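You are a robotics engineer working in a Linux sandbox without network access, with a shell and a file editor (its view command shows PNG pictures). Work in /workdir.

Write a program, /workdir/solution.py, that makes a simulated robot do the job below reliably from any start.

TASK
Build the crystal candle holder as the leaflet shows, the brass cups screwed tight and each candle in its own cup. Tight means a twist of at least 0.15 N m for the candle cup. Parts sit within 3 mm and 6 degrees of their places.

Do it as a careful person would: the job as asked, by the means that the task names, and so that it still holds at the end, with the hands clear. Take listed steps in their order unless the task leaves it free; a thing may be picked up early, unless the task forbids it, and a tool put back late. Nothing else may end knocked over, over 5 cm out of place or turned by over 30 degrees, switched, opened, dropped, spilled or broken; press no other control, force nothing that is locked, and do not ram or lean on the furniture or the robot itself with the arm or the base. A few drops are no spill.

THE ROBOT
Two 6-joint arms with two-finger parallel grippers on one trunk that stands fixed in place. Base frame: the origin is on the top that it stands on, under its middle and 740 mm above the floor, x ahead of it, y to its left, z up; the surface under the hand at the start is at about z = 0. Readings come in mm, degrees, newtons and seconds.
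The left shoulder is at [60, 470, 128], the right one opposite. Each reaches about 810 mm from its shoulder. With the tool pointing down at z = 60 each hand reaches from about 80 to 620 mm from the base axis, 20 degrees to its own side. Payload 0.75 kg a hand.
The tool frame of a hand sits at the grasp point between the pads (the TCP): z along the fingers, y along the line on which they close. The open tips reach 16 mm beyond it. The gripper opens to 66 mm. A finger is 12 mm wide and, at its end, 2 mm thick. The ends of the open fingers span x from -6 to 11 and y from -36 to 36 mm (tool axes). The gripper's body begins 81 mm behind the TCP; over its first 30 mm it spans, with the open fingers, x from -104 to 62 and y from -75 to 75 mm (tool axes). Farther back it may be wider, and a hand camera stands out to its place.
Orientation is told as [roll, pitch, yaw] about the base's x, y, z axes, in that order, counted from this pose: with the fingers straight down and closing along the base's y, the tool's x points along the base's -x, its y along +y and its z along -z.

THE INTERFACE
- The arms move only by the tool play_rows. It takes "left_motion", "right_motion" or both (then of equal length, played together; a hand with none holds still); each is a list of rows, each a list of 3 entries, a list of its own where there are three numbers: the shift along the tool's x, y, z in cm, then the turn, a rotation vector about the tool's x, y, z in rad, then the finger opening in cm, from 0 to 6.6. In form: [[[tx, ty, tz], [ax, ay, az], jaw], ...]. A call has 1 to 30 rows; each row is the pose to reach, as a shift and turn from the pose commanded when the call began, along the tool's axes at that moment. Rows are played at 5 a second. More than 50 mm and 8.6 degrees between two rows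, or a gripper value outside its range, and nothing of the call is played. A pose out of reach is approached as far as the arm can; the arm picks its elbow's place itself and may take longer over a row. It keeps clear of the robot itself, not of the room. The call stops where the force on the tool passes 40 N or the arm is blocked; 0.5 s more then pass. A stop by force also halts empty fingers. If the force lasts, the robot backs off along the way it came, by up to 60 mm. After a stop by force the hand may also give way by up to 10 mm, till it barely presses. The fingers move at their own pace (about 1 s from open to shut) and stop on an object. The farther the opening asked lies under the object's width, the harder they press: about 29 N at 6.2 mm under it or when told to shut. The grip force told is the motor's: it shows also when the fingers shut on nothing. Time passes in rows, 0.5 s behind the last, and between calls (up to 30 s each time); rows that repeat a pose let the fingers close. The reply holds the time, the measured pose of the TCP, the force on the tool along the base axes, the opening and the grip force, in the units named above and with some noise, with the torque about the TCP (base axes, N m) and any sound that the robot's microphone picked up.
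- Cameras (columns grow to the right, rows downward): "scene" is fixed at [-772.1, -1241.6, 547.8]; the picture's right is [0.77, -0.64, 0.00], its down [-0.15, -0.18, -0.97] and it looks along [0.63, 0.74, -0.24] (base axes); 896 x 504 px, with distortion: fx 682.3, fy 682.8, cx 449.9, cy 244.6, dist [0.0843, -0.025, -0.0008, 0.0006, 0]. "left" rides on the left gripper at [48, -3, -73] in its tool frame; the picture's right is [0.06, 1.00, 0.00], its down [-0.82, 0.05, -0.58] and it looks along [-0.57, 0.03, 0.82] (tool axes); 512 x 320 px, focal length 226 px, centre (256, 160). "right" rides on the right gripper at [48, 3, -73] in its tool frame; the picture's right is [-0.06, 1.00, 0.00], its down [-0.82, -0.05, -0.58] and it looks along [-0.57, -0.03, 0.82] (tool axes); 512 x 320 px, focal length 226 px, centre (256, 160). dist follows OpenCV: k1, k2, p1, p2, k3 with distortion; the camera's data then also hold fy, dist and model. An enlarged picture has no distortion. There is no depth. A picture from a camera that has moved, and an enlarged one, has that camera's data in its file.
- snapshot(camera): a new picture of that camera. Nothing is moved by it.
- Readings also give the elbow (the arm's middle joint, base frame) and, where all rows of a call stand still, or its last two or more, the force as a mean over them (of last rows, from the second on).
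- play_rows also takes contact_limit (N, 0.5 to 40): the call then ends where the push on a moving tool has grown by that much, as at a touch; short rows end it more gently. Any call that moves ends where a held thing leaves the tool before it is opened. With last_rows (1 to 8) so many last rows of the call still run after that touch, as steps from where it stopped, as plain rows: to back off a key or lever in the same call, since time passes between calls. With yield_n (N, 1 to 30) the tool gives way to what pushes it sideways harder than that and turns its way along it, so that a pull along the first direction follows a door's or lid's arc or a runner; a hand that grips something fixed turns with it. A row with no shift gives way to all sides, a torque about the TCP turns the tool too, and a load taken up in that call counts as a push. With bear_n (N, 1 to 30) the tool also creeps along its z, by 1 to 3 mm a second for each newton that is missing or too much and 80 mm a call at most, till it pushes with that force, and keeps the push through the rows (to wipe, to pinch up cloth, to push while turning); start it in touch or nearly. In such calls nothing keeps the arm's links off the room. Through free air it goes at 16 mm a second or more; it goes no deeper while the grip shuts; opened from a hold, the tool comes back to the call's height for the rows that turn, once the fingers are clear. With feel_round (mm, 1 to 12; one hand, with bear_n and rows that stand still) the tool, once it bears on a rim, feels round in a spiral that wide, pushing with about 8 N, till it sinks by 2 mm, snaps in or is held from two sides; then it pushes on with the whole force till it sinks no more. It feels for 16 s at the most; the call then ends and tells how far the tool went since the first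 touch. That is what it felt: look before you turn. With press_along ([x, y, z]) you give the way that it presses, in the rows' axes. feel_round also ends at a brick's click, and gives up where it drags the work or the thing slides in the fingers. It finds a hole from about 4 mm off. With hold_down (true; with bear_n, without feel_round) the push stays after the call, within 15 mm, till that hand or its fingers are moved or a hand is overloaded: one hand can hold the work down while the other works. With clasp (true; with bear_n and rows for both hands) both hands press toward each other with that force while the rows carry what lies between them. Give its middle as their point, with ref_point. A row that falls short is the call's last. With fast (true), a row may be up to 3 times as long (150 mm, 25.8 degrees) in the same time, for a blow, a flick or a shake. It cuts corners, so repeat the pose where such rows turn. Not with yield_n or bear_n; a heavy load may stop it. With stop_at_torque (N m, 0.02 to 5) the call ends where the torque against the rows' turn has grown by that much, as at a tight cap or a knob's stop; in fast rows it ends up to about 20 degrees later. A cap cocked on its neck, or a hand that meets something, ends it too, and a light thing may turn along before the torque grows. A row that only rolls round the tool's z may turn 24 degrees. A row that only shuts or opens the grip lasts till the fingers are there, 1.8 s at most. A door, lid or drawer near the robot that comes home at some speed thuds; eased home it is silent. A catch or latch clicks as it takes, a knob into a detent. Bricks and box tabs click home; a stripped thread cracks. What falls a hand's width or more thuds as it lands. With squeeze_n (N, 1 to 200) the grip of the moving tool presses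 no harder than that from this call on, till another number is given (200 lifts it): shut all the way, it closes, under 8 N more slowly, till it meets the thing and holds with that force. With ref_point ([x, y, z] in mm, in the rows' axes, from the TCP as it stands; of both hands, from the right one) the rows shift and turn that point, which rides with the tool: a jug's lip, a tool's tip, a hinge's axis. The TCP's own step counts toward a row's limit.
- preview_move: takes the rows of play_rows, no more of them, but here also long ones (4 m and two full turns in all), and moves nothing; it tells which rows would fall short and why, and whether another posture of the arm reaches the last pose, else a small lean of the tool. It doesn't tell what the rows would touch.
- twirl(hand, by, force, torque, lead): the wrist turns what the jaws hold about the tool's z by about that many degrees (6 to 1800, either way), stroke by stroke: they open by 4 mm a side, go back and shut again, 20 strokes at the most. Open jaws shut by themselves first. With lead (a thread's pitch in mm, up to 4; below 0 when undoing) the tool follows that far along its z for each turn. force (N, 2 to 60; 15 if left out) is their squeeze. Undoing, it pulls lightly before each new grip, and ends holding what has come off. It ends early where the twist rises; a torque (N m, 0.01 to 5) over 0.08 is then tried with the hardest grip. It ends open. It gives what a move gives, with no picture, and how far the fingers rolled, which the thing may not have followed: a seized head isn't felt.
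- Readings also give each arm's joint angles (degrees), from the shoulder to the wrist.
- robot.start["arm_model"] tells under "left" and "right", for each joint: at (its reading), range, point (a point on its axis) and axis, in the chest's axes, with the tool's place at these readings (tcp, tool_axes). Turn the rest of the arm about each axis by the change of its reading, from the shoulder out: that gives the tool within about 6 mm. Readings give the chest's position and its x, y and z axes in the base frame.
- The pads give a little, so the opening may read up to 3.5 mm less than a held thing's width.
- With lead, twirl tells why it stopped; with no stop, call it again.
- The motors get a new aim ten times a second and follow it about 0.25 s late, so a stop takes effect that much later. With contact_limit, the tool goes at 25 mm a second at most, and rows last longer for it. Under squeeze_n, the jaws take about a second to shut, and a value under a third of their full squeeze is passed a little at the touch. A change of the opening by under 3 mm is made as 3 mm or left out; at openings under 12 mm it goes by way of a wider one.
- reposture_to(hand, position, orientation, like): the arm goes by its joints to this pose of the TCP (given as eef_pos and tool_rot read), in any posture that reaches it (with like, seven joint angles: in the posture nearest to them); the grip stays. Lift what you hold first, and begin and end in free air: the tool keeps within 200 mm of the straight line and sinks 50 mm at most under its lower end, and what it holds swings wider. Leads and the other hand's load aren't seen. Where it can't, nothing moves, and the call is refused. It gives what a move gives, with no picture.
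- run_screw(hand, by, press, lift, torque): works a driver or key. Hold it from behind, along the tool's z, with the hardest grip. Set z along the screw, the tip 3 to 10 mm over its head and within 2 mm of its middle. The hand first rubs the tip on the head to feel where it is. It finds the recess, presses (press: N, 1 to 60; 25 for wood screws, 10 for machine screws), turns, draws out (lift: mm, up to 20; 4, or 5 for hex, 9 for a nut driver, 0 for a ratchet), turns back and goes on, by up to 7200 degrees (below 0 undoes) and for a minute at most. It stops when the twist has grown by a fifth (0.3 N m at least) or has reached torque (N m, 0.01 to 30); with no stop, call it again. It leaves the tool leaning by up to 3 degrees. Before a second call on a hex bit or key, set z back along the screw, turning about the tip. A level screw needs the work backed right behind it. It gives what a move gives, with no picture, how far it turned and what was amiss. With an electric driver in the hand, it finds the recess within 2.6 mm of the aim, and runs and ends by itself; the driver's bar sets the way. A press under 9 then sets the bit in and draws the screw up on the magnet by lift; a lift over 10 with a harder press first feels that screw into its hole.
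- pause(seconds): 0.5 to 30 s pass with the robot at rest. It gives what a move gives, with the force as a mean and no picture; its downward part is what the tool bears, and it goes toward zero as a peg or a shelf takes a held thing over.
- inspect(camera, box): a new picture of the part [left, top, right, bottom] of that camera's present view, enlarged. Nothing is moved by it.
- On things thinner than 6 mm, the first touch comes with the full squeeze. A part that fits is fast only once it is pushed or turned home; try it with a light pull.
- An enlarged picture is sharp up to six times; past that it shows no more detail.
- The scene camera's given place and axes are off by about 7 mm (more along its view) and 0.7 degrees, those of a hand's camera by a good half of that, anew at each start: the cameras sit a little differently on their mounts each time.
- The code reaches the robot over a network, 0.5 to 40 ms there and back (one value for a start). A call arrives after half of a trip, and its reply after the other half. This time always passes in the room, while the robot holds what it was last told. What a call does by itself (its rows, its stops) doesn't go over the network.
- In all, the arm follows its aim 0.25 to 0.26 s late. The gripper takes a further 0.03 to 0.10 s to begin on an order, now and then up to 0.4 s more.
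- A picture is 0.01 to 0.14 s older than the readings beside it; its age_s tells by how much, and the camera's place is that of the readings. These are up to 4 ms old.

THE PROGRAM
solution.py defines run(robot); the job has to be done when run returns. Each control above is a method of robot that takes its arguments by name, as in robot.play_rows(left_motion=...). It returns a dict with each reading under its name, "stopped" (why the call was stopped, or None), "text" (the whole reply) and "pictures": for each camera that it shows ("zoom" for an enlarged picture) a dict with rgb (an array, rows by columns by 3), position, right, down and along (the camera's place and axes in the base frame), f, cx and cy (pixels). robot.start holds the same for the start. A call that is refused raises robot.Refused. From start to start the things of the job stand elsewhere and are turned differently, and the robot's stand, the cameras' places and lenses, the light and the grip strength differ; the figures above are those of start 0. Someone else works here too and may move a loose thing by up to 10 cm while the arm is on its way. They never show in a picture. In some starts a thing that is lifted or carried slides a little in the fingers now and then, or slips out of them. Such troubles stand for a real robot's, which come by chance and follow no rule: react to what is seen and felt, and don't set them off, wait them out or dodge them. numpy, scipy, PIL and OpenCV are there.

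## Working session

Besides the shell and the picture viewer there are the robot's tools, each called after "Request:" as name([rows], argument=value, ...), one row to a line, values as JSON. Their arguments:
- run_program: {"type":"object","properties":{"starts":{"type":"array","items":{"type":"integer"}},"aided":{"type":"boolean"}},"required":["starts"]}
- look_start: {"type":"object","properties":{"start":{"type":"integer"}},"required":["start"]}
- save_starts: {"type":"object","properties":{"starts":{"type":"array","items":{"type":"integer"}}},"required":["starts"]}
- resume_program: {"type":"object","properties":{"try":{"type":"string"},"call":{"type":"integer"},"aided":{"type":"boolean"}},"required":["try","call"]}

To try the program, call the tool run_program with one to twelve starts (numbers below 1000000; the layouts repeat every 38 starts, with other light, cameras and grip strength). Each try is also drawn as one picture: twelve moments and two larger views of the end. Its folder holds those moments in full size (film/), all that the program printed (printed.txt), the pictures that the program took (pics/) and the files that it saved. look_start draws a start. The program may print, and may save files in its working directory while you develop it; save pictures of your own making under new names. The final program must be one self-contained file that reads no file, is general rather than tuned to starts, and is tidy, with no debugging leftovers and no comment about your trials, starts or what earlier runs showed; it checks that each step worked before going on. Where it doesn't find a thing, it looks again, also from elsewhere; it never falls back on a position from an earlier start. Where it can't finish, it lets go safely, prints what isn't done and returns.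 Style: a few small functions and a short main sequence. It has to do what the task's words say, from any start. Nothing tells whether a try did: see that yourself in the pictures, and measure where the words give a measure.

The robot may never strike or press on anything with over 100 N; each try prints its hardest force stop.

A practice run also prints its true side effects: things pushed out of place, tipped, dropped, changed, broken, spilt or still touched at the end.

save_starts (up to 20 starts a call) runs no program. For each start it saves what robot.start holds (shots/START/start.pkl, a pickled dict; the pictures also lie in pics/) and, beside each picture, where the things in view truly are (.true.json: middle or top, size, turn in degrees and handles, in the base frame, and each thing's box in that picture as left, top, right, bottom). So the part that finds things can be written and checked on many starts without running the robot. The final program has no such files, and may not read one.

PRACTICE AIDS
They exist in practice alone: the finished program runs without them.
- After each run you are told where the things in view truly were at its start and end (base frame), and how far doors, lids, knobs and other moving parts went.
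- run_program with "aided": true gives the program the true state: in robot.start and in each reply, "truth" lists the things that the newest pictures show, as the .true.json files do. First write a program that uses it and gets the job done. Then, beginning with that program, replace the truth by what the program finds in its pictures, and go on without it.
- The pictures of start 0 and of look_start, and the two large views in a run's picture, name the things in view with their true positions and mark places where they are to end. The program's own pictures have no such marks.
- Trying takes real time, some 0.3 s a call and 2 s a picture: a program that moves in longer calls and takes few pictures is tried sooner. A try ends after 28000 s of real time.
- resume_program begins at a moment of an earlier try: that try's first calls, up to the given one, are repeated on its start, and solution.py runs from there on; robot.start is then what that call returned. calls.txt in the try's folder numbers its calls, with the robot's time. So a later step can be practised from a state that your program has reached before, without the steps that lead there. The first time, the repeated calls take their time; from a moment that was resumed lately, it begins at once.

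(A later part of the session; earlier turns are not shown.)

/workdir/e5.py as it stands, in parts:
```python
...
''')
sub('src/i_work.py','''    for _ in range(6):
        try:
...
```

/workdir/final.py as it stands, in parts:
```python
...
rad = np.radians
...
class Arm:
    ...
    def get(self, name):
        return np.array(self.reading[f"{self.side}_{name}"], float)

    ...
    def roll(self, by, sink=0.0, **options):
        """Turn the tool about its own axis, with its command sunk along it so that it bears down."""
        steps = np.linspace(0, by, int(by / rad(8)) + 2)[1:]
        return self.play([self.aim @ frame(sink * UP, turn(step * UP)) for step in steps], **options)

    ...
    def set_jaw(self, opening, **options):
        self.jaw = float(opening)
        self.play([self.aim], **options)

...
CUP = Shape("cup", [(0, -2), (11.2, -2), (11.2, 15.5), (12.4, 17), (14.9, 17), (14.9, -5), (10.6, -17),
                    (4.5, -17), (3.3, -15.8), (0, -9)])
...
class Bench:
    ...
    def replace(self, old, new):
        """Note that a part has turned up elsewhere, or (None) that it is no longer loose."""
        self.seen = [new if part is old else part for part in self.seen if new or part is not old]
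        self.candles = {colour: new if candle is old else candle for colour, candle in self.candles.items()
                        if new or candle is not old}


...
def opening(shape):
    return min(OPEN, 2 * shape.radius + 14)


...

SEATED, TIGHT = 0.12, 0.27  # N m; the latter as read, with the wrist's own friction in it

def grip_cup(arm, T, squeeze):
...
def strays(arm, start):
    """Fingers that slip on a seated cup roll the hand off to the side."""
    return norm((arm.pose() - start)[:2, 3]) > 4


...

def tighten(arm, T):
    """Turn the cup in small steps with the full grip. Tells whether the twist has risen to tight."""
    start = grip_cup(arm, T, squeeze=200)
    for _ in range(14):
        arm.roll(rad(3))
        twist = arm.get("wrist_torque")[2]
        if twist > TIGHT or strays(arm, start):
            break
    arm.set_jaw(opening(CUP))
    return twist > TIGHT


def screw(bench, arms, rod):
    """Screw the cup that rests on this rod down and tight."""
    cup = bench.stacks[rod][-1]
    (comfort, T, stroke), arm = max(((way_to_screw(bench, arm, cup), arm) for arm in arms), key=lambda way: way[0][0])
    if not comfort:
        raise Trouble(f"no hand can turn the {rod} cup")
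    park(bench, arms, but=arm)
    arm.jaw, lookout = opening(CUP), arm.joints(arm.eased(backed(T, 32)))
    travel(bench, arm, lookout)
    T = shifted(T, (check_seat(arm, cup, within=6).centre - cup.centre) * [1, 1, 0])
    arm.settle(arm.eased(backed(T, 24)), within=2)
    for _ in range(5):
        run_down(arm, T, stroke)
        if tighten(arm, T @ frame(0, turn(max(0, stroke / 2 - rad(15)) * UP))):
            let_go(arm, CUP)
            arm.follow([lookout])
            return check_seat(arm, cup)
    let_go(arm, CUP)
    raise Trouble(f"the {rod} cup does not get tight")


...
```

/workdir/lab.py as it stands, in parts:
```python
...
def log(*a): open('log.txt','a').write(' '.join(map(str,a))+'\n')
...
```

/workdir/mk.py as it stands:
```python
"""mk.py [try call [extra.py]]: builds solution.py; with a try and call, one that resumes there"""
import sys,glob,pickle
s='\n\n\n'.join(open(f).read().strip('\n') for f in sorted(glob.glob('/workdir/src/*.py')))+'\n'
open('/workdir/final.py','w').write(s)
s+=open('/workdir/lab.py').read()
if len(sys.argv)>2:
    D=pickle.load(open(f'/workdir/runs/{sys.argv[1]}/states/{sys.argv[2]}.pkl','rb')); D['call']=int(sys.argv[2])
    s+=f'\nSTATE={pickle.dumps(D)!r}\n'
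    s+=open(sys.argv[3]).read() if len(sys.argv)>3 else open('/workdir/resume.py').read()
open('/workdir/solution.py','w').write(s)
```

```bash
cd /workdir; cat src/b_arm.py; cat src/h_plan.py; cat tg.py; cat lab.py
```

```text
# ---------------------------------------------------------------- moving and looking

OPEN = 66.0
FRICTION, MOST_TRIM = rad([0.2, 0.5, 0.22, 0.08, 0.1, 0.15]), rad([0.6, 1.5, 1.5, 0.6, 0.8, 0.6])


class Trouble(Exception):
    """A step did not work out."""


def camera_mount(side):
    s = 1 if side == "left" else -1
    axes = np.array([[0.0605 * s, 0.9982, 0], [-0.8165, 0.0495 * s, -0.5753], [-0.5743, 0.0348 * s, 0.8179]])
    return frame([47.7, -2.8 * s, -72.6], Rotation.from_matrix(axes.T).as_matrix())


def fingers(jaw):
    """The corners of cross sections of the two fingers, from the tip back, in the tool's axes."""
    sections = [(16, -5.5, 6, 0, 2), (-5, -12.5, 13, 2, 13), (-25, -20, 21, 4.5, 22), (-35, -24, 29, 6, 26),
                (-46, -25, 29, 7, 28), (-62, -21, 24, 7, 28)]
    corners = [[(x, jaw / 2 + y, z) for x in xs for y in (inner, outer)] for z, *xs, inner, outer in sections]
    return np.array([corners, np.multiply(corners, [1, -1, 1])])


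class Picture:
    """A hand camera's picture, put together from one or more tiles, with the camera's calibrated pose."""

    def __init__(self, arm, tiles):
        first = tiles[0]
        self.side, self.q, self.jaw = arm.side, arm.read_joints(), arm.width()
        self.f, self.centre = first["f"], np.array([first["cx"], first["cy"]]) - 0.5
        corners = np.round([(first["cy"] - tile["cy"], first["cx"] - tile["cx"]) for tile in tiles]).astype(int)
        rows, columns = first["rgb"].shape[:2]
        self.rgb = np.zeros((*corners.max(0) + (rows, columns), 3), np.uint8)
        self.seamless = np.zeros(self.rgb.shape[:2], np.uint8)
        for (v, u), tile in zip(corners, tiles):
            self.rgb[v:v + rows, u:u + columns] = tile["rgb"]
            self.seamless[v + 2:v + rows - 2, u + 2:u + columns - 2] = 1
        axes = Rotation.from_matrix(np.c_[first["right"], first["down"], first["along"]]).as_matrix()
        self.read = frame(first["position"], axes) @ inverse(camera_mount(arm.side))
        self.place(arm)

    def place(self, arm):
        self.tool = arm.corrected(self.read, self.q)
        self.pose = self.tool @ arm.mount()
        self.eye = self.pose[:3, 3]

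    def project(self, points):
        c = (points - self.eye) @ self.pose[:3, :3]
        return c[..., :2] / np.maximum(c[..., 2:], 1e-3) * self.f + self.centre

    def clear(self):
        """Where the fingers do not block the view."""
        clear = self.seamless.copy()
        for finger in self.project(apply(self.tool, fingers(self.jaw))).astype(np.int32):
            for piece in zip(finger, finger[1:]):
                cv2.fillConvexPoly(clear, cv2.convexHull(np.concatenate(piece)), 0)
        return cv2.erode(clear, np.ones((5, 5)), borderValue=0) > 0

    def shows(self, points):
        u, v = np.clip(self.project(points), 0, np.array(self.clear.shape[::-1]) - 1).astype(int).T
        return self.clear[v, u].T

    def edges(self):
        """Edges as pairs of bytes (angle: twice the gradient's, size: up to 1), at ever coarser scales."""
        colour = cv2.GaussianBlur(np.log(self.rgb.astype(np.float32) + 12), (0, 0), 1.0)
        gx, gy = (cv2.Sobel(colour, cv2.CV_32F, *order, scale=1 / 8) for order in ((1, 0), (0, 1)))
        field = np.dstack([(gx * gx - gy * gy).sum(2), (2 * gx * gy).sum(2)])
        size = norm(field, axis=-1)
        floor = 6 * np.median(size[self.clear]) + 1e-4
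        levels = [field * (self.clear / (cv2.dilate(size, np.ones((5, 5))) + floor))[..., None]]
        for gain in (1.5, 1.7, 1.8, 1.8, 1.8):
            levels.append(gain * cv2.pyrDown(levels[-1]))
        return [np.clip(100 * level + 128.5, 0, 255).astype(np.uint8) for level in levels]

    def edges_at(self, pixels, blur):
        level = int(np.clip(np.round(np.log2(blur)), 0, len(self.edges) - 1))
        places = (pixels / 2 ** level).astype(np.float32)
        values = cv2.remap(self.edges[level], places, None, cv2.INTER_LINEAR, borderValue=(128, 128))
        return ((values.astype(np.float32) - 128) / 100).view(np.complex64)[..., 0]


class Arm:
    """One arm. Poses are true ones: the calibration in `error` turns readings into them."""

    reading = None  # the robot's last reply, which tells of both arms

    def __init__(self, robot, side):
        self.robot, self.side, Arm.reading = robot, side, robot.start
        self.error = np.zeros(17)  # joint zeros, base shift, camera shift, camera turn, base tilt
        self.jaw, self.aim, self.held = OPEN, None, None
        self.heading, self.trim = np.zeros((2, 6))  # each joint's last direction, and what its command lacked

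    def get(self, name):
        return np.array(self.reading[f"{self.side}_{name}"], float)

    def width(self):
        return float(self.get("grip_width"))

    def read_joints(self):
        return rad(np.delete(self.get("joint angles"), 2)) * SENSE[self.side]

    def read_pose(self):
        R = Rotation.from_euler("xyz", self.get("tool_rot"), degrees=True).as_matrix()
        return frame(self.get("eef_pos"), R @ DOWN)

    def corrected(self, read, q):
        return self.pose_at(q) @ inverse(forward(self.side, q)) @ read

    def base(self):
        tilt, foot = turn(np.r_[self.error[15:], 0]), SHOULDER[self.side] * [1, 1, 0]
        return frame(foot - tilt @ foot + self.error[6:9], tilt)

    def mount(self):
        nominal = camera_mount(self.side)
        return frame(nominal[:3, 3] + self.error[9:12], turn(self.error[12:15]) @ nominal[:3, :3])

    def pose(self):
        return self.corrected(self.read_pose(), self.read_joints())

    def joints(self, T=None):
        """The joint readings at which the tool truly stands at T (default: where it is)."""
        T = self.pose() if T is None else T
        return solve(self.side, inverse(self.base()) @ T) - self.error[:6]

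    def pose_at(self, q):
        return self.base() @ forward(self.side, q + self.error[:6])

    def ask(self, name, **arguments):
        try:
            return getattr(self.robot, name)(**arguments)
        except self.robot.Refused as refusal:
            raise Trouble(f"{name} was refused: {refusal}") from None

    def call(self, name, **arguments):
        Arm.reading = self.ask(name, **arguments)
        return self.reading["stopped"]

    def anchor(self):
        """In free air: command the pose that holds the arm where it is, so that the command is known."""
        self.call("pause", seconds=0.5)
        q = self.read_joints()
        q = np.clip(q - sag(self.side, q), LOWEST - rad([4, 3, 2, 4, 4, 2]), HIGHEST + rad([4, 1, 2, 4, 0.5, 2]))
        self.aim, (self.heading, self.trim) = forward(self.side, q), np.zeros((2, 6))
        angles = Rotation.from_matrix(self.aim[:3, :3] @ DOWN).as_euler("xyz", degrees=True)
        with contextlib.suppress(Trouble):
            self.call("reposture_to", hand=self.side, position=self.aim[:3, 3].tolist(), orientation=angles.tolist(),
                      like=np.insert(np.degrees(q * SENSE[self.side]), 2, 0).tolist())

    def rows(self, aims):
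        rows, last = [], np.zeros(3)
        for T in inverse(self.aim) @ aims:
            short = rotvec(T[:3, :3])
            last = min(short, short - 2 * np.pi * unit(short), key=lambda way: norm(way - last))
            rows.append([(T[:3, 3] / 10).tolist(), last.tolist(), self.jaw / 10])
        return {f"{self.side}_motion": rows}

    def play(self, aims, **options):
        """Command these poses, one a row. Tells whether the torque that was asked for has ended the move."""
        for first in range(0, len(aims), 30):
            stopped = self.call("play_rows", **self.rows(aims[first:first + 30]), **options)
            self.aim = aims[first:first + 30][-1]
            if stopped or "out of reach" in self.reading["text"]:
                self.anchor()
                if "torque grew" in str(stopped):
                    return True
                raise Trouble(f"the {self.side} arm was stopped: {stopped or 'out of reach'}")
        return False

    def may_go(self, *legs):
        """Whether the robot, which keeps clear of its own body, would go through these joint readings."""
        way = [leg[i] for leg in legs for i in np.unique(np.linspace(0, len(leg) - 1, 30 // len(legs)).astype(int))]
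        aims = [forward(self.side, q - sag(self.side, q)) for q in way]
        return "every row is in reach" in self.ask("preview_move", **self.rows(aims))["text"]

    def follow(self, way, step=35.0, **options):
        """Go through these joint readings, making up for sag, friction and the last errors."""
        here, command, aims = self.joints(), solve(self.side, self.aim), []
        for q in way:
            need = np.tanh((q - here) / rad(0.1))
            self.heading += np.abs(need) * (np.sign(need) - self.heading)
            self.trim *= np.exp(-np.abs(q - here).max() / rad(40))
            goal = q - sag(self.side, q) + FRICTION * self.heading + self.trim
            goal[2] = max(goal[2], BEND + rad(4))
            aims += rows_between(self.side, command, goal, step)
            here, command = q, goal
        self.play(aims, **options)
        self.trim = np.clip(self.trim + 0.6 * (here - self.joints()), -MOST_TRIM, MOST_TRIM)

    def straight(self, T, step=35.0, **options):
        """Move the tool to T in a straight line."""
        self.follow(self.line(self.pose(), T, min(step, 15)), step, **options)

    def line(self, A, B, step=15.0):
        distance, turned = gap(A, B)
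        count = int(max(distance / step, turned / 0.1)) + 1
        return [self.joints(between(A, B, (i + 1) / count)) for i in range(count)]

    def settle(self, T, within, step=8.0):
        """Move the tool to T and nudge it until it stands there or bears on something; sideways errors count most."""
        for _ in range(10):
            if norm((self.pose() - T)[:3, 3] * [1, 1, 0.5]) < within and gap(self.pose(), T)[1] < rad(2):
                return
            self.straight(T, step)
            if self.get("contact_force")[2] > 14:
                return

    def roll(self, by, sink=0.0, **options):
        """Turn the tool about its own axis, with its command sunk along it so that it bears down."""
        steps = np.linspace(0, by, int(by / rad(8)) + 2)[1:]
        return self.play([self.aim @ frame(sink * UP, turn(step * UP)) for step in steps], **options)

    def eased(self, T, bend=28):
        """T, leaned outward as far as it takes for the elbow to stay bent by so many degrees."""
        hinge = unit(np.cross(T[:3, 3] - SHOULDER[self.side], UP))
        for lean in rad(np.arange(16)):
            leaned = frame(T[:3, 3], turn(lean * hinge) @ T[:3, :3])
            if self.joints(leaned)[2] > rad(bend):
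                break
        return leaned

    def set_jaw(self, opening, **options):
        self.jaw = float(opening)
        self.play([self.aim], **options)

    def look(self, *boxes):
        replies = [self.ask("inspect", camera=self.side, box=[int(v) for v in box]) for box in boxes]
        return Picture(self, [reply["pictures"]["zoom"] for reply in replies])

    def look_around(self):
        """The upper two thirds of the camera's view, enlarged three times."""
        self.call("pause", seconds=0.5)
        return self.look(*[(x, y, x + 171, y + 107) for x in (0, 170, 341) for y in (0, 106)])

    def look_at(self, point, radius):
        """An enlarged picture of what lies within radius of the point."""
        c = apply(inverse(self.pose() @ self.mount()), point)
        half = np.clip(225.7 * radius * norm(c) / max(c[2], 1) ** 2, 27, 160) * np.array([1.6, 1])
        middle = np.clip(225.7 * c[:2] / max(c[2], 1) + [256, 160], half, [512, 320] - half)
        return self.look(np.r_[middle - half, middle + half].round())


def rows_between(side, q0, q1, step):
    """Poses from q0 to q1 by the joints, near enough to each other to be rows."""
    for count in itertools.count(1):
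        poses = [forward(side, q0 + (q1 - q0) * i / count) for i in range(count + 1)]
        gaps = np.array([gap(a, b) for a, b in zip(poses, poses[1:])])
        if gaps[:, 0].max() < max(step, 10) * 1.3 and gaps[:, 1].max() < 0.14:
            return poses[1:]




# ---------------------------------------------------------------- choosing how to hold a part

# A grip: a height on the part's axis, that point's x and z in the tool's axes, and the angle between axis and tool.
# Grips at a slant let a rod pass the gripper's body, give more reach, and stand a lying part up.
SLANTS = (0, 8, -8, 15, -15, 25, -30, 35, 45, 55)
SHALLOW = [(np.clip(slant / 8, 0, 4.5), min(11, 8.5 + abs(slant) / 10), slant) for slant in SLANTS]
STEEP = [(0, 10.5, 45), (0, 10.5, 55), (4.5, 11, -45), (4.5, 11, -55), (0, 10, 75), (2, 9.5, -75)]
CROSSWISE = [(2, 9.5, slant) for slant in (90, -90, 105, -105)]
GRIPS = {BALL: [(0, 0, 6, slant) for slant in SLANTS], SPOOL: [(4, *grip) for grip in SHALLOW + STEEP[2:]],
         DISH: [(4.2, *grip) for grip in SHALLOW],
         CUP: [(7, 0, 7, slant) for slant in SLANTS] + [(7, *grip) for grip in STEEP[2:] + CROSSWISE],
         CANDLE: [(22, 0, 4, slant) for slant in SLANTS[:-2]] + [(5, *grip) for grip in STEEP + CROSSWISE]}
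AZIMUTHS = rad(np.arange(0, 360, 15))
LOOK_BACK, LIFT, HOVER, RETREAT = 65.0, 35.0, 15.0, 45.0


def backed(T, distance):
    return shifted(T, -distance * T[:3, 2])


def opening(shape):
    return min(OPEN, 2 * shape.radius + 14)


def lean(axis):
    return turn(np.arctan2(axis[1], axis[0]) * UP) @ turn(angle(axis, UP) * Y)


def grasp_pose(part, grip, azimuth):
    height, x, z, slant = grip
    R = lean(part.axis) @ turn(azimuth * UP) @ turn(-rad(slant) * Y) @ DOWN
    return frame(part.centre + height * part.axis - R @ [x, 0, z], R)


def ease(arm, poses, jaw, blocks):
    """How comfortably the arm takes these poses: up to 1, and 0 where it cannot."""
    way = np.array([arm.joints(T) for T in poses])
    slack = joint_room(way).min()
    if slack < 3 or np.abs(np.diff(way, axis=0)).max() > 1:
        return 0.0
    tips, rest = (room.min() for room in clearances(arm, way, hand_spheres(jaw), blocks))
    if tips < 1 or rest < 3:
        return 0.0
    return min(1, slack / 20) * min(1, 0.3 + rest / 22) * min(1, 0.6 + tips / 15)


def near(blocks, point):
    """The blocks that matter for work at this point: those close by, and the tall ones."""
    return [b for b in blocks if distances(point, [b]) < 200 or b[2] + b[5] > 80]


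def holding(held, goal, azimuth):
    """The tool pose that has the held part (given in the tool's axes) at the goal."""
    R = lean(goal.axis) @ turn(azimuth * UP) @ swing(DOWN @ held.axis, UP) @ DOWN
    return frame(goal.centre - R @ held.centre, R)


def ways_to_take(bench, arm, part, grip):
    """The tool poses in which the arm can take the part with this grip, each with its ease."""
    def rating(T):
        poses = [backed(T, LOOK_BACK), backed(T, 30), backed(T, 12), T, shifted(T, LIFT * UP)]
        return ease(arm, poses, opening(part.shape), blocks) if T[2, 2] < -0.5 else 0.0

    blocks, ways = near(bench.obstacles(arm, without=part), part.centre), []
    sides = [part, Part(part.shape, part.centre, -part.axis)] if part.shape in SYMMETRIC else [part]
    for side, azimuth in itertools.product((side for side in sides if side.axis[2] > -0.7), AZIMUTHS):
        poses = [grasp_pose(side, grip, azimuth + nudge) for nudge in rad([0, -5, 5])]
        ways.append(max(((rating(T), T) for T in poses), key=lambda way: way[0]))
    return [way for way in ways if way[0] > 0]


def way_to_put(bench, arm, held, goal):
    """The ease and the azimuth of the best way to bring the held part down to its goal."""
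    blocks, ways = near(bench.obstacles(arm), goal.centre), [(0.0, 0.0)]
    for azimuth in AZIMUTHS:
        T = holding(held, goal, azimuth)
        if T[2, 2] > -0.15:
            continue
        poses = [arm.eased(shifted(T, (bench.entry(goal) + HOVER) * UP))]
        poses += [shifted(T, up * UP) for up in np.linspace(bench.entry(goal) + 2, 0, 4)]
        poses += [arm.eased(backed(T, distance)) for distance in (20, RETREAT)]
        ways.append((ease(arm, poses, opening(goal.shape), blocks), azimuth))
    return max(ways)


Plan = collections.namedtuple("Plan", "ease arm part pose goal")


def plans(bench, arms, parts, goal):
    """Ways to bring one of the parts to the goal in one go, easiest first; after a setback, in a looser order."""
    found = []
    for arm, grip in itertools.product(arms, GRIPS[goal.shape]):
        held, slant = goal.moved(inverse(grasp_pose(goal, grip, 0))), grip[3]
        liking = (1 - 0.002 * abs(slant - 10)) * (0.6 if goal.axis[2] > 0.5 and abs(slant) > 60 else 1)
        put_ease = liking * way_to_put(bench, arm, held, goal)[0]
        for part in parts if put_ease > 0 else ():
            whim = np.random.uniform(max(0.5, 1 - 0.2 * bench.setbacks), 1)
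            found += [Plan(put_ease * take_ease * whim, arm, part, T, goal)
                      for take_ease, T in ways_to_take(bench, arm, part, grip)]
    return sorted(found, key=lambda plan: -plan.ease)


def detours(bench, arms, parts, goal):
    """Ways to put one of the parts on a free spot, upright or lying, from which it can be brought to the goal."""
    found, spots = [], bench.free_spots(goal.shape)[:12]
    if any(part.axis[2] < 0.5 for part in parts):
        spots += bench.free_spots(goal.shape, tilt=90)[:24]
    for spot in spots if parts else ():
        onward = plans(bench, arms, [spot], goal)
        if onward:
            first = plans(bench, arms, parts, spot)
            found += [plan._replace(ease=plan.ease * onward[0].ease) for plan in first]
            if first and first[0].ease * onward[0].ease > 0.6:
                break
    return sorted(found, key=lambda plan: -plan.ease)


def rescues(bench, arms):
    """Ways to move a part away from the holder in good time, where the growing stacks would shut it in."""
    built = bench.built()
    for part in (part for shape in STOCK for part in bench.loose(shape)):
        if distances(part.centre, [bench.base()]) < 65:
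            grips = itertools.product(arms, GRIPS[part.shape])
            later = max((way[0] for arm, grip in grips for way in ways_to_take(built, arm, part, grip)), default=0)
            for spot in bench.free_spots(part.shape)[:1] if later < 0.4 else ():
                yield from (plan for plan in detours(bench, arms, [part], spot)[:30] if plan.ease > later)


def candidates(bench, arms, parts, goal):
    """Plans in the order in which they are tried, each with the room that it is to leave to the arm's own base."""
    yield from ((plan, 10) for plan in rescues(bench, arms))
    direct = plans(bench, arms, parts, goal)
    easy = [plan for plan in direct if plan.ease > 0.3][:30]
    yield from ((plan, 10) for plan in easy)
    others = detours(bench, arms, parts, goal)[:60] + [plan for plan in direct if plan.ease <= 0.3][:30]
    yield from ((plan, 10) for plan in others)
    yield from ((plan, 0) for plan in easy + others)


def way_to_screw(bench, arm, cup):
    """The ease of working on the cup from above, the pose in which strokes begin, and their angle."""
    q = arm.joints(arm.eased(frame(cup.centre + 16 * UP, DOWN), bend=32))
    circle = [np.r_[q[:5], wrist] for wrist in rad(np.arange(-115, 116, 5))]
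    tips, rest = clearances(arm, circle, hand_spheres(opening(CUP)), near(bench.obstacles(arm), cup.centre))
    runs, _ = ndimage.label((tips > 1) & (rest > 9))
    if not runs.any() or joint_room(circle[0]) < 3:
        return 0.0, None, 0.0
    longest = np.nonzero(runs == np.bincount(runs)[1:].argmax() + 1)[0]
    T, stroke = arm.pose_at(circle[longest[0]]), circle[longest[-1]][5] - circle[longest[0]][5]
    return min(stroke, 2) * min(1, joint_room(circle[0]) / 25) / (1 + 20 * angle(T[:3, 2], -UP)), T, stroke
import re,glob,sys,numpy as np
for f in sorted(sum((glob.glob(f'runs/{r}*/log.txt') for r in sys.argv[1:]),[])):
    cur=[];out=[]
    for l in open(f):
        m=re.match(r"    #\d+ t\d+ (\w) (\w+) (.*?) r(\d+) p\[(.*?)\] q\[(.*?)\] F\[(.*?)\] M\[(.*?)\]",l)
        if m:
            if "'squeeze_n': 200" in m[3]: cur=[]
            cur.append(np.array(m[8].split(),float))
        if l.startswith('  tighten'):
            c=np.array(cur[1:-1]); out.append(l.split()[1][0]+' '+' '.join('%d'%(100*x) for x in c[:,2])+' (pry %.1f)'%np.hypot(*c[:,:2].mean(0)))
    print(f[5:-8],' | '.join(out))


import pickle,time,os,glob
np.set_printoptions(precision=2,suppress=True,linewidth=200)
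def dump(name,obj):
    def conv(o):
        if isinstance(o,Picture): return dict(PIC={k:(cv2.imencode('.png',v)[1] if k in('rgb','seamless') else v) for k,v in o.__dict__.items() if k not in('clear','edges')})
        if isinstance(o,Part): return dict(PART=(o.shape.name,o.centre,o.axis,o.score))
        if isinstance(o,(list,tuple)): return [conv(x) for x in o]
        if isinstance(o,dict): return {k:conv(v) for k,v in o.items()}
        return o
    pickle.dump(conv(obj),open(name,'wb'))
NC=[0]; T0=time.time(); LOOKS=[]
def log(*a): open('log.txt','a').write(' '.join(map(str,a))+'\n')
def pp(p): return f'{p.shape.name} {p.centre.round(1)} ax {p.axis} s {p.score:.2f}'
class Counting:
    def __init__(s,r): s.r=r; s.start=r.start; s.Refused=r.Refused
    def __getattr__(s,n):
        def f(**k):
            NC[0]+=1; r=getattr(s.r,n)(**k)
            if n=='preview_move' and 'every row' not in r['text']: log('    preview',r['text'][:230].replace('\n',' '))
            return r
        return f
_call=Arm.call
def logged(self,name,**k):
    if 'feel_round' in k: log('FEEL')
    r=_call(self,name,**k); rows=k.get(self.side+'_motion',[])
    extra=[l for l in self.reading['text'].splitlines() if not l.startswith(('left_','right_','chest','time_s')) and 'joints allow' not in l]
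    log(f"    #{NC[0]} t{self.reading['time_s']:.0f} {self.side[0]} {name} { {a:b for a,b in k.items() if 'motion' not in a and name!='reposture_to'} or ''} r{len(rows)} p{self.pose()[:3,3].round(1)} q{np.degrees(self.read_joints()).round()} F{self.get('contact_force')} M{self.get('wrist_torque')} w{self.width()} {extra or ''}")
    return r
Arm.call=logged
def wrap(name,before=None,after=None):
    f=globals()[name]
    def g(*a,**k):
        if before: before(*a,**k)
        try: r=f(*a,**k)
        except Trouble as t:
            log(f'  !! {name}: {t}'); raise
        if after: after(r,*a,**k)
        return r
    globals()[name]=g
_look_at=Arm.look_at
def look_at(self,*a):
    p=_look_at(self,*a); p.n=NC[0]; LOOKS[:]=[p]; return p
Arm.look_at=look_at
def keep(tag,pics,**k):
    os.makedirs('looks',exist_ok=True); dump(f'looks/{pics[-1].n:04d}_{tag}.pkl',dict(pics=pics,**k))
def _bench(self,pictures,init=Bench.__init__):
    init(self,pictures); log('leaflet',self.leaflet[:3,3]-self.origin,np.degrees(rotvec(self.leaflet[:3,:3]))[2]); log('rods',[r.centre for r in self.rods.values()],'candles',{k:c.centre for k,c in self.candles.items()})
Bench.__init__=_bench
wrap('calibrate',before=lambda arm,pics:dump(f'views_{arm.side}.pkl',pics) if 0 else log('marks',sum(len(grid_marks(p)) for p in pics)))
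wrap('align',before=lambda arms,pics:dump('survey.pkl',dict(V={a.side:[p for p in pics if p.side==a.side] for a in arms},err={a.side:a.error for a in arms})),after=lambda r,arms,pics:log('errors',[a.error.round(5).tolist() for a in arms]))
def save_state(bench,arms,shape,*r):
    log('STEP',shape.name,*r,f'call {NC[0]} real {time.time()-T0:.0f}')
    os.makedirs('states',exist_ok=True)
    dump(f'states/{NC[0]}.pkl',dict(bench=bench.__dict__,arms=[{k:v for k,v in a.__dict__.items() if k!='robot'} for a in arms],step=(shape.name,)+r))
wrap('assemble',before=save_state)
wrap('choose',after=lambda r,*a:log(f'  plan {r[0].ease:.2f} {r[0].arm.side} {pp(r[0].part)} slant {np.degrees(angle(-r[0].pose[:3,2],r[0].part.axis)):.0f} -> {r[0].goal.centre.round(1)}'))
wrap('locate',before=lambda b,p,pics:keep('locate',pics,part=p,mat=b.mat),after=lambda r,b,p,pics:log(f'  locate {pp(r)} moved {r.centre-p.centre}'))
H=[0]
def _hand(r,arm):
    h,r=H[0],arm.held; keep('hand',LOOKS,held=h,out=r); log(f'  in hand {pp(r)} moved {r.centre-h.centre} {np.degrees(np.cross(h.axis,r.axis))} world {pp(r.moved(arm.pose()))}')
wrap('look_in_hand',before=lambda arm:H.__setitem__(0,arm.held),after=_hand)
def _seat(g,pics,*a,**k):
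    r=fit_part(g,pics,freedom(1,.02) if g.shape is CANDLE else freedom([1,1,2],.03)); log(f'  seat {pp(r)} off {r.centre-g.centre}')
    if len(pics)==1: keep('seat',pics,goal=g,out=r)
wrap('seated',before=_seat)
wrap('tighten',after=lambda r,*a:log('  tighten',r))
wrap('screw',before=lambda b,arms,rod:log('  screw',[(a.side,round(w[0],2),np.degrees(w[2]).round(),w[1] is not None and np.degrees(a.joints(w[1])).round()) for a in arms for w in [way_to_screw(b,a,b.stacks[rod][-1])]]))
for _n in('take','put','choose'): wrap(_n)
wrap('recover',before=lambda *a:log('RECOVER'))
_fh=Bench.follow_holder
def follow_holder(self,p):
    _fh(self,p); log('  holder',[r.centre for r in self.rods.values()])
Bench.follow_holder=follow_holder
_stock=Bench.take_stock
def take_stock(self,pics):
    dump(f'stock{NC[0]}.pkl',dict(pics=pics,bench=self.__dict__)) if NC[0]>170 and len(glob.glob('stock*'))<3 else 0
    _stock(self,pics)
    for s in STOCK:
        for p in self.loose(s): log('  stock',pp(p))
    for k,p in self.candles.items(): log('  stock',k,pp(p))
Bench.take_stock=take_stock
_follow=Arm.follow; CTRL=[]
def follow(self,way,*a,**k):
    _follow(self,way,*a,**k); e=(self.pose()-self.pose_at(way[-1]))[:3,3]
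    log(f'          err {e.round(1)} trim {np.degrees(self.trim)}')
    if 0: open('ctrl.txt','a').write(repr([self.side,self.joints().tolist(),solve(self.side,self.aim).tolist(),self.heading.tolist(),list(map(float,way[-1])),self.held.shape.name if self.held else ''])+'\n')
Arm.follow=follow
_run=run
def run(robot): _run(Counting(robot))
def restore(robot,path):
    S={s.name:s for s in STOCK}
    def conv(o):
        if isinstance(o,dict) and 'PART' in o:
            n,c,ax,sc=o['PART']; return Part(S[n] if n in S else min(RODS.values(),key=lambda r:abs(COLLAR_TOP-r.bottom-c[2])),c,ax,sc)
        if isinstance(o,list): return [conv(x) for x in o]
        if isinstance(o,dict): return {k:conv(v) for k,v in o.items()}
        return o
    D=conv(pickle.loads(path)); robot=Counting(robot); NC[0]=D.get('call',0)
    bench=Bench.__new__(Bench); bench.__dict__.update(D['bench'])
    arms=[Arm(robot,s) for s in SHOULDER]
    for a,d in zip(arms,D['arms']): a.__dict__.update(d)
    if not hasattr(bench,'slots'): bench.slots=[Part(CANDLE,bench.rack+n*45*Y) for n in(-1,0,1)]; bench.empty=[]
    bench.setbacks=0
    if not hasattr(bench,'leaflet'): bench.leaflet=frame(bench.rods['tall'].centre*[1,1,0]+[122,8,0])
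    if not hasattr(bench,'origin'): bench.origin=bench.rods['tall'].centre.copy()
    return bench,arms
```

```bash
cd /workdir; ls runs; ls runs/041; ls runs/041/* | head -40; python tg.py 041 | head -60
```

```text
010_start5
011_start5
012_start5
013_start5
014_start0
014_start12
014_start13
014_start23
014_start27
014_start3
015_start38
015_start41
016_start41
017_start38
017_start41
017_start5
018_start5
019_start38
019_start41
019_start5
020_start38
021_start38
022_start38
023_start38
024_start38
025_start38
026_start11
026_start19
026_start2
026_start4
027_start38
028_start22
028_start31
028_start40
028_start42
028_start51
028_start79
029_start38
030_start79
031_start117
031_start14
031_start24
031_start69
031_start8
031_start80
032_start80
033_start114
033_start115
033_start119
033_start120
033_start121
033_start123
033_start124
033_start126
033_start129
033_start130
033_start131
033_start132
034_start119
035_start152
035_start153
035_start157
035_start158
035_start159
035_start164
036_start199
036_start205
036_start206
036_start207
036_start208
036_start210
037_start211
037_start213
037_start215
037_start216
037_start217
037_start218
038_start219
038_start220
038_start222
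038_start223
038_start224
038_start225
039_start226
039_start227
039_start229
039_start231
039_start245
039_start257
040_start227
041_start230
041_start232
041_start236
041_start238
041_start239
041_start241
042_start231
043_start231
041_start230 T 8 15 20 21 26 28 (pry 0.0) | T 23 23 25 28 (pry 0.1) | T 23 25 20 23 27 28 (pry 0.1)
041_start232 T 30 (pry 0.0) | T 20 23 26 28 (pry 0.1) | T 24 19 27 26 31 (pry 0.1)
041_start236 T 23 27 25 30 (pry 0.0) | F 8 6 2 5 5 6 4 6 8 9 6 7 4 8 (pry 0.2) | T 18 25 25 24 31 (pry 0.1) | T 15 18 18 21 21 19 23 26 26 27 32 (pry 0.2)
041_start238 T 22 21 27 31 (pry 0.1) | T 22 23 28 (pry 0.1) | T 21 20 25 26 25 35 (pry 0.3)
041_start239 T 25 26 28 (pry 0.1) | T 23 22 28 (pry 0.1) | T 24 27 23 24 24 19 19 15 11 14 20 26 30 (pry 0.1)
041_start241 T 2 18 28 (pry 0.0) | T 22 30 (pry 0.2) | T 19 16 5 21 21 25 27 22 23 28 (pry 0.1)ls: cannot access 'runs/041': No such file or directory
ls: cannot access 'runs/041/*': No such file or directory
```

```bash
cd /workdir; cat > tg2.py <<'E'
import re,glob,sys,numpy as np
P=[]
for f in sorted(sum((glob.glob(f'runs/{r}*/log.txt') for r in sys.argv[1:]),[])):
    cur=[]
    for l in open(f):
        m=re.match(r"    #\d+ t\d+ (\w) (\w+) (.*?) r(\d+) p\[(.*?)\] q\[(.*?)\] F\[(.*?)\] M\[(.*?)\]",l)
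        if m:
            if "'squeeze_n': 200" in m[3]: cur=[]
            cur.append(np.r_[np.array(m[8].split(),float),np.array(m[7].split(),float),np.array(m[5].split(),float),np.array(m[6].split(),float)[-1]])
        if l.startswith('  tighten'):
            c=np.array(cur); P.append((np.hypot(*c[1:-1,:2].T).max(),f[5:-8],l.split()[1],c[0,2],c[-2,2],c[-1,2],np.hypot(*c[-1,:2]),c[0,8],c[-2,8],c[0,9],c[-2,9]))
for p in sorted(P): print('%.2f %s %s first %.2f last %.2f open %.2f (pry %.2f) z %.1f %.1f q6 %d %d'%p)
E
python tg2.py 035 036 037 038 039 041 | awk 'NR%4==0 || NR>95'
```

```text
0.06 035_start152 True first -0.01 last 0.31 open 0.05 (pry 0.07) z 177.5 177.5 q6 -115 -92
0.07 038_start223 True first -0.06 last 0.38 open 0.04 (pry 0.06) z 225.6 225.6 q6 -15 -13
0.09 036_start208 True first 0.01 last 0.28 open 0.05 (pry 0.05) z 123.8 123.8 q6 -90 -82
0.09 039_start227 True first -0.06 last 0.28 open 0.07 (pry 0.04) z 175.2 175.2 q6 -15 -1
0.10 035_start157 True first -0.04 last 0.32 open 0.02 (pry 0.05) z 126.6 126.7 q6 -95 -93
0.11 037_start215 True first -0.08 last 0.28 open 0.04 (pry 0.07) z 122.0 121.9 q6 -50 -33
0.12 038_start222 True first -0.08 last 0.30 open 0.05 (pry 0.05) z 123.1 123.1 q6 -50 -42
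0.13 036_start206 True first -0.02 last 0.32 open 0.04 (pry 0.04) z 122.1 122.4 q6 -90 -70
0.14 037_start217 True first 0.01 last 0.29 open 0.05 (pry 0.05) z 121.8 121.8 q6 -48 -42
0.14 041_start230 True first -0.05 last 0.28 open 0.06 (pry 0.04) z 224.9 224.9 q6 -15 2
0.14 037_start217 True first -0.05 last 0.29 open 0.07 (pry 0.05) z 175.0 175.0 q6 -15 -7
0.15 035_start158 True first 0.05 last 0.30 open 0.05 (pry 0.04) z 225.5 225.5 q6 -115 -113
0.16 038_start220 True first -0.04 last 0.29 open 0.03 (pry 0.06) z 173.0 173.3 q6 -15 17
0.17 036_start199 True first 0.00 last 0.29 open 0.08 (pry 0.06) z 175.4 175.4 q6 -115 -107
0.18 037_start218 True first 0.03 last 0.29 open 0.00 (pry 0.07) z 224.7 224.6 q6 -15 0
0.19 035_start153 True first -0.02 last 0.31 open 0.07 (pry 0.06) z 124.4 124.4 q6 -90 -85
0.20 038_start222 True first -0.01 last 0.28 open 0.02 (pry 0.04) z 225.1 225.3 q6 -15 5
0.20 039_start257 True first 0.10 last 0.31 open 0.05 (pry 0.05) z 223.9 224.0 q6 -15 3
0.22 037_start213 False first -0.07 last 0.05 open 0.08 (pry 0.08) z 173.4 173.6 q6 -15 26
0.22 038_start225 True first -0.05 last 0.29 open 0.04 (pry 0.04) z 226.8 226.8 q6 -15 -13
0.24 041_start238 True first 0.01 last 0.31 open 0.02 (pry 0.06) z 121.8 121.8 q6 -50 -39
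0.25 041_start241 True first -0.03 last 0.30 open 0.06 (pry 0.08) z 173.6 173.6 q6 -15 -10
0.28 036_start206 True first -0.07 last 0.29 open 0.06 (pry 0.08) z 174.6 174.6 q6 -115 -104
0.33 035_start153 True first 0.06 last 0.31 open 0.03 (pry 0.06) z 221.5 221.3 q6 -115 -101
0.33 041_start236 False first -0.04 last 0.08 open 0.04 (pry 0.04) z 173.7 173.5 q6 -15 26
0.33 041_start238 True first -0.06 last 0.35 open 0.10 (pry 0.04) z 223.1 223.0 q6 -15 2
0.34 041_start241 True first -0.05 last 0.28 open 0.05 (pry 0.08) z 225.7 225.3 q6 -15 14
0.34 035_start159 True first -0.02 last 0.30 open 0.06 (pry 0.06) z 227.2 227.2 q6 -115 -98
0.36 036_start208 True first -0.05 last 0.30 open 0.06 (pry 0.01) z 219.1 219.2 q6 -115 -107
0.38 039_start227 True first -0.03 last 0.32 open 0.06 (pry 0.02) z 227.2 226.9 q6 -15 8
0.39 041_start236 True first -0.05 last 0.32 open 0.05 (pry 0.03) z 224.8 225.3 q6 -15 17
0.42 041_start239 True first -0.11 last 0.30 open 0.00 (pry 0.05) z 225.5 224.8 q6 -15 22
0.43 035_start152 True first -0.07 last 0.28 open 0.02 (pry 0.04) z 227.1 227.1 q6 -115 -98
0.46 036_start199 True first -0.02 last 0.30 open 0.06 (pry 0.08) z 223.6 223.7 q6 -115 -113
0.51 036_start206 True first -0.05 last 0.28 open 0.04 (pry 0.03) z 225.5 225.6 q6 -115 -98
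0.60 035_start159 False first 0.07 last 0.07 open 0.07 (pry 0.06) z 227.3 227.4 q6 -115 -74
0.64 036_start205 True first -0.03 last 0.28 open 0.07 (pry 0.04) z 223.8 223.3 q6 -115 -86
0.79 036_start199 True first 0.03 last 0.29 open -0.02 (pry 0.04) z 225.4 225.2 q6 -115 -98
```

```bash
cd /workdir; python tg2.py 035 036 037 038 039 041 | awk '{print $9}' | sort -n | tail -5; cp -r src src_bak041; python - <<'E'
p='src/i_work.py'; s=open(p).read()
old=s[s.index('def tighten(arm, T):'):s.index('def screw(bench, arms, rod):')]
new='''def tighten(arm, T):
    """Turn the cup in small steps with the full grip. Tells whether it has taken a tight twist."""
    start, twist = grip_cup(arm, T, squeeze=200), 0
    for _ in range(14):
        arm.roll(rad(3))
        twist = max(twist, arm.get("wrist_torque")[2])
        if twist > FIRM or strays(arm, start):
            break
    arm.set_jaw(opening(CUP))
    return twist > TIGHT and arm.get("wrist_torque")[2] < twist / 2  # what stays with open fingers is not the cup's


'''
s=s.replace(old,new)
s=s.replace("SEATED, TIGHT = 0.12, 0.27  # N m; the latter as read, with the wrist's own friction in it","SEATED, TIGHT, FIRM = 0.12, 0.27, 0.33  # N m; the last two as read, with the wrist's own friction in them")
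open(p,'w').write(s)
E
python mk.py; awk 'length>120' final.py; python -c "import final"
```

```text
0.08
0.09
0.09
0.10
0.11
```

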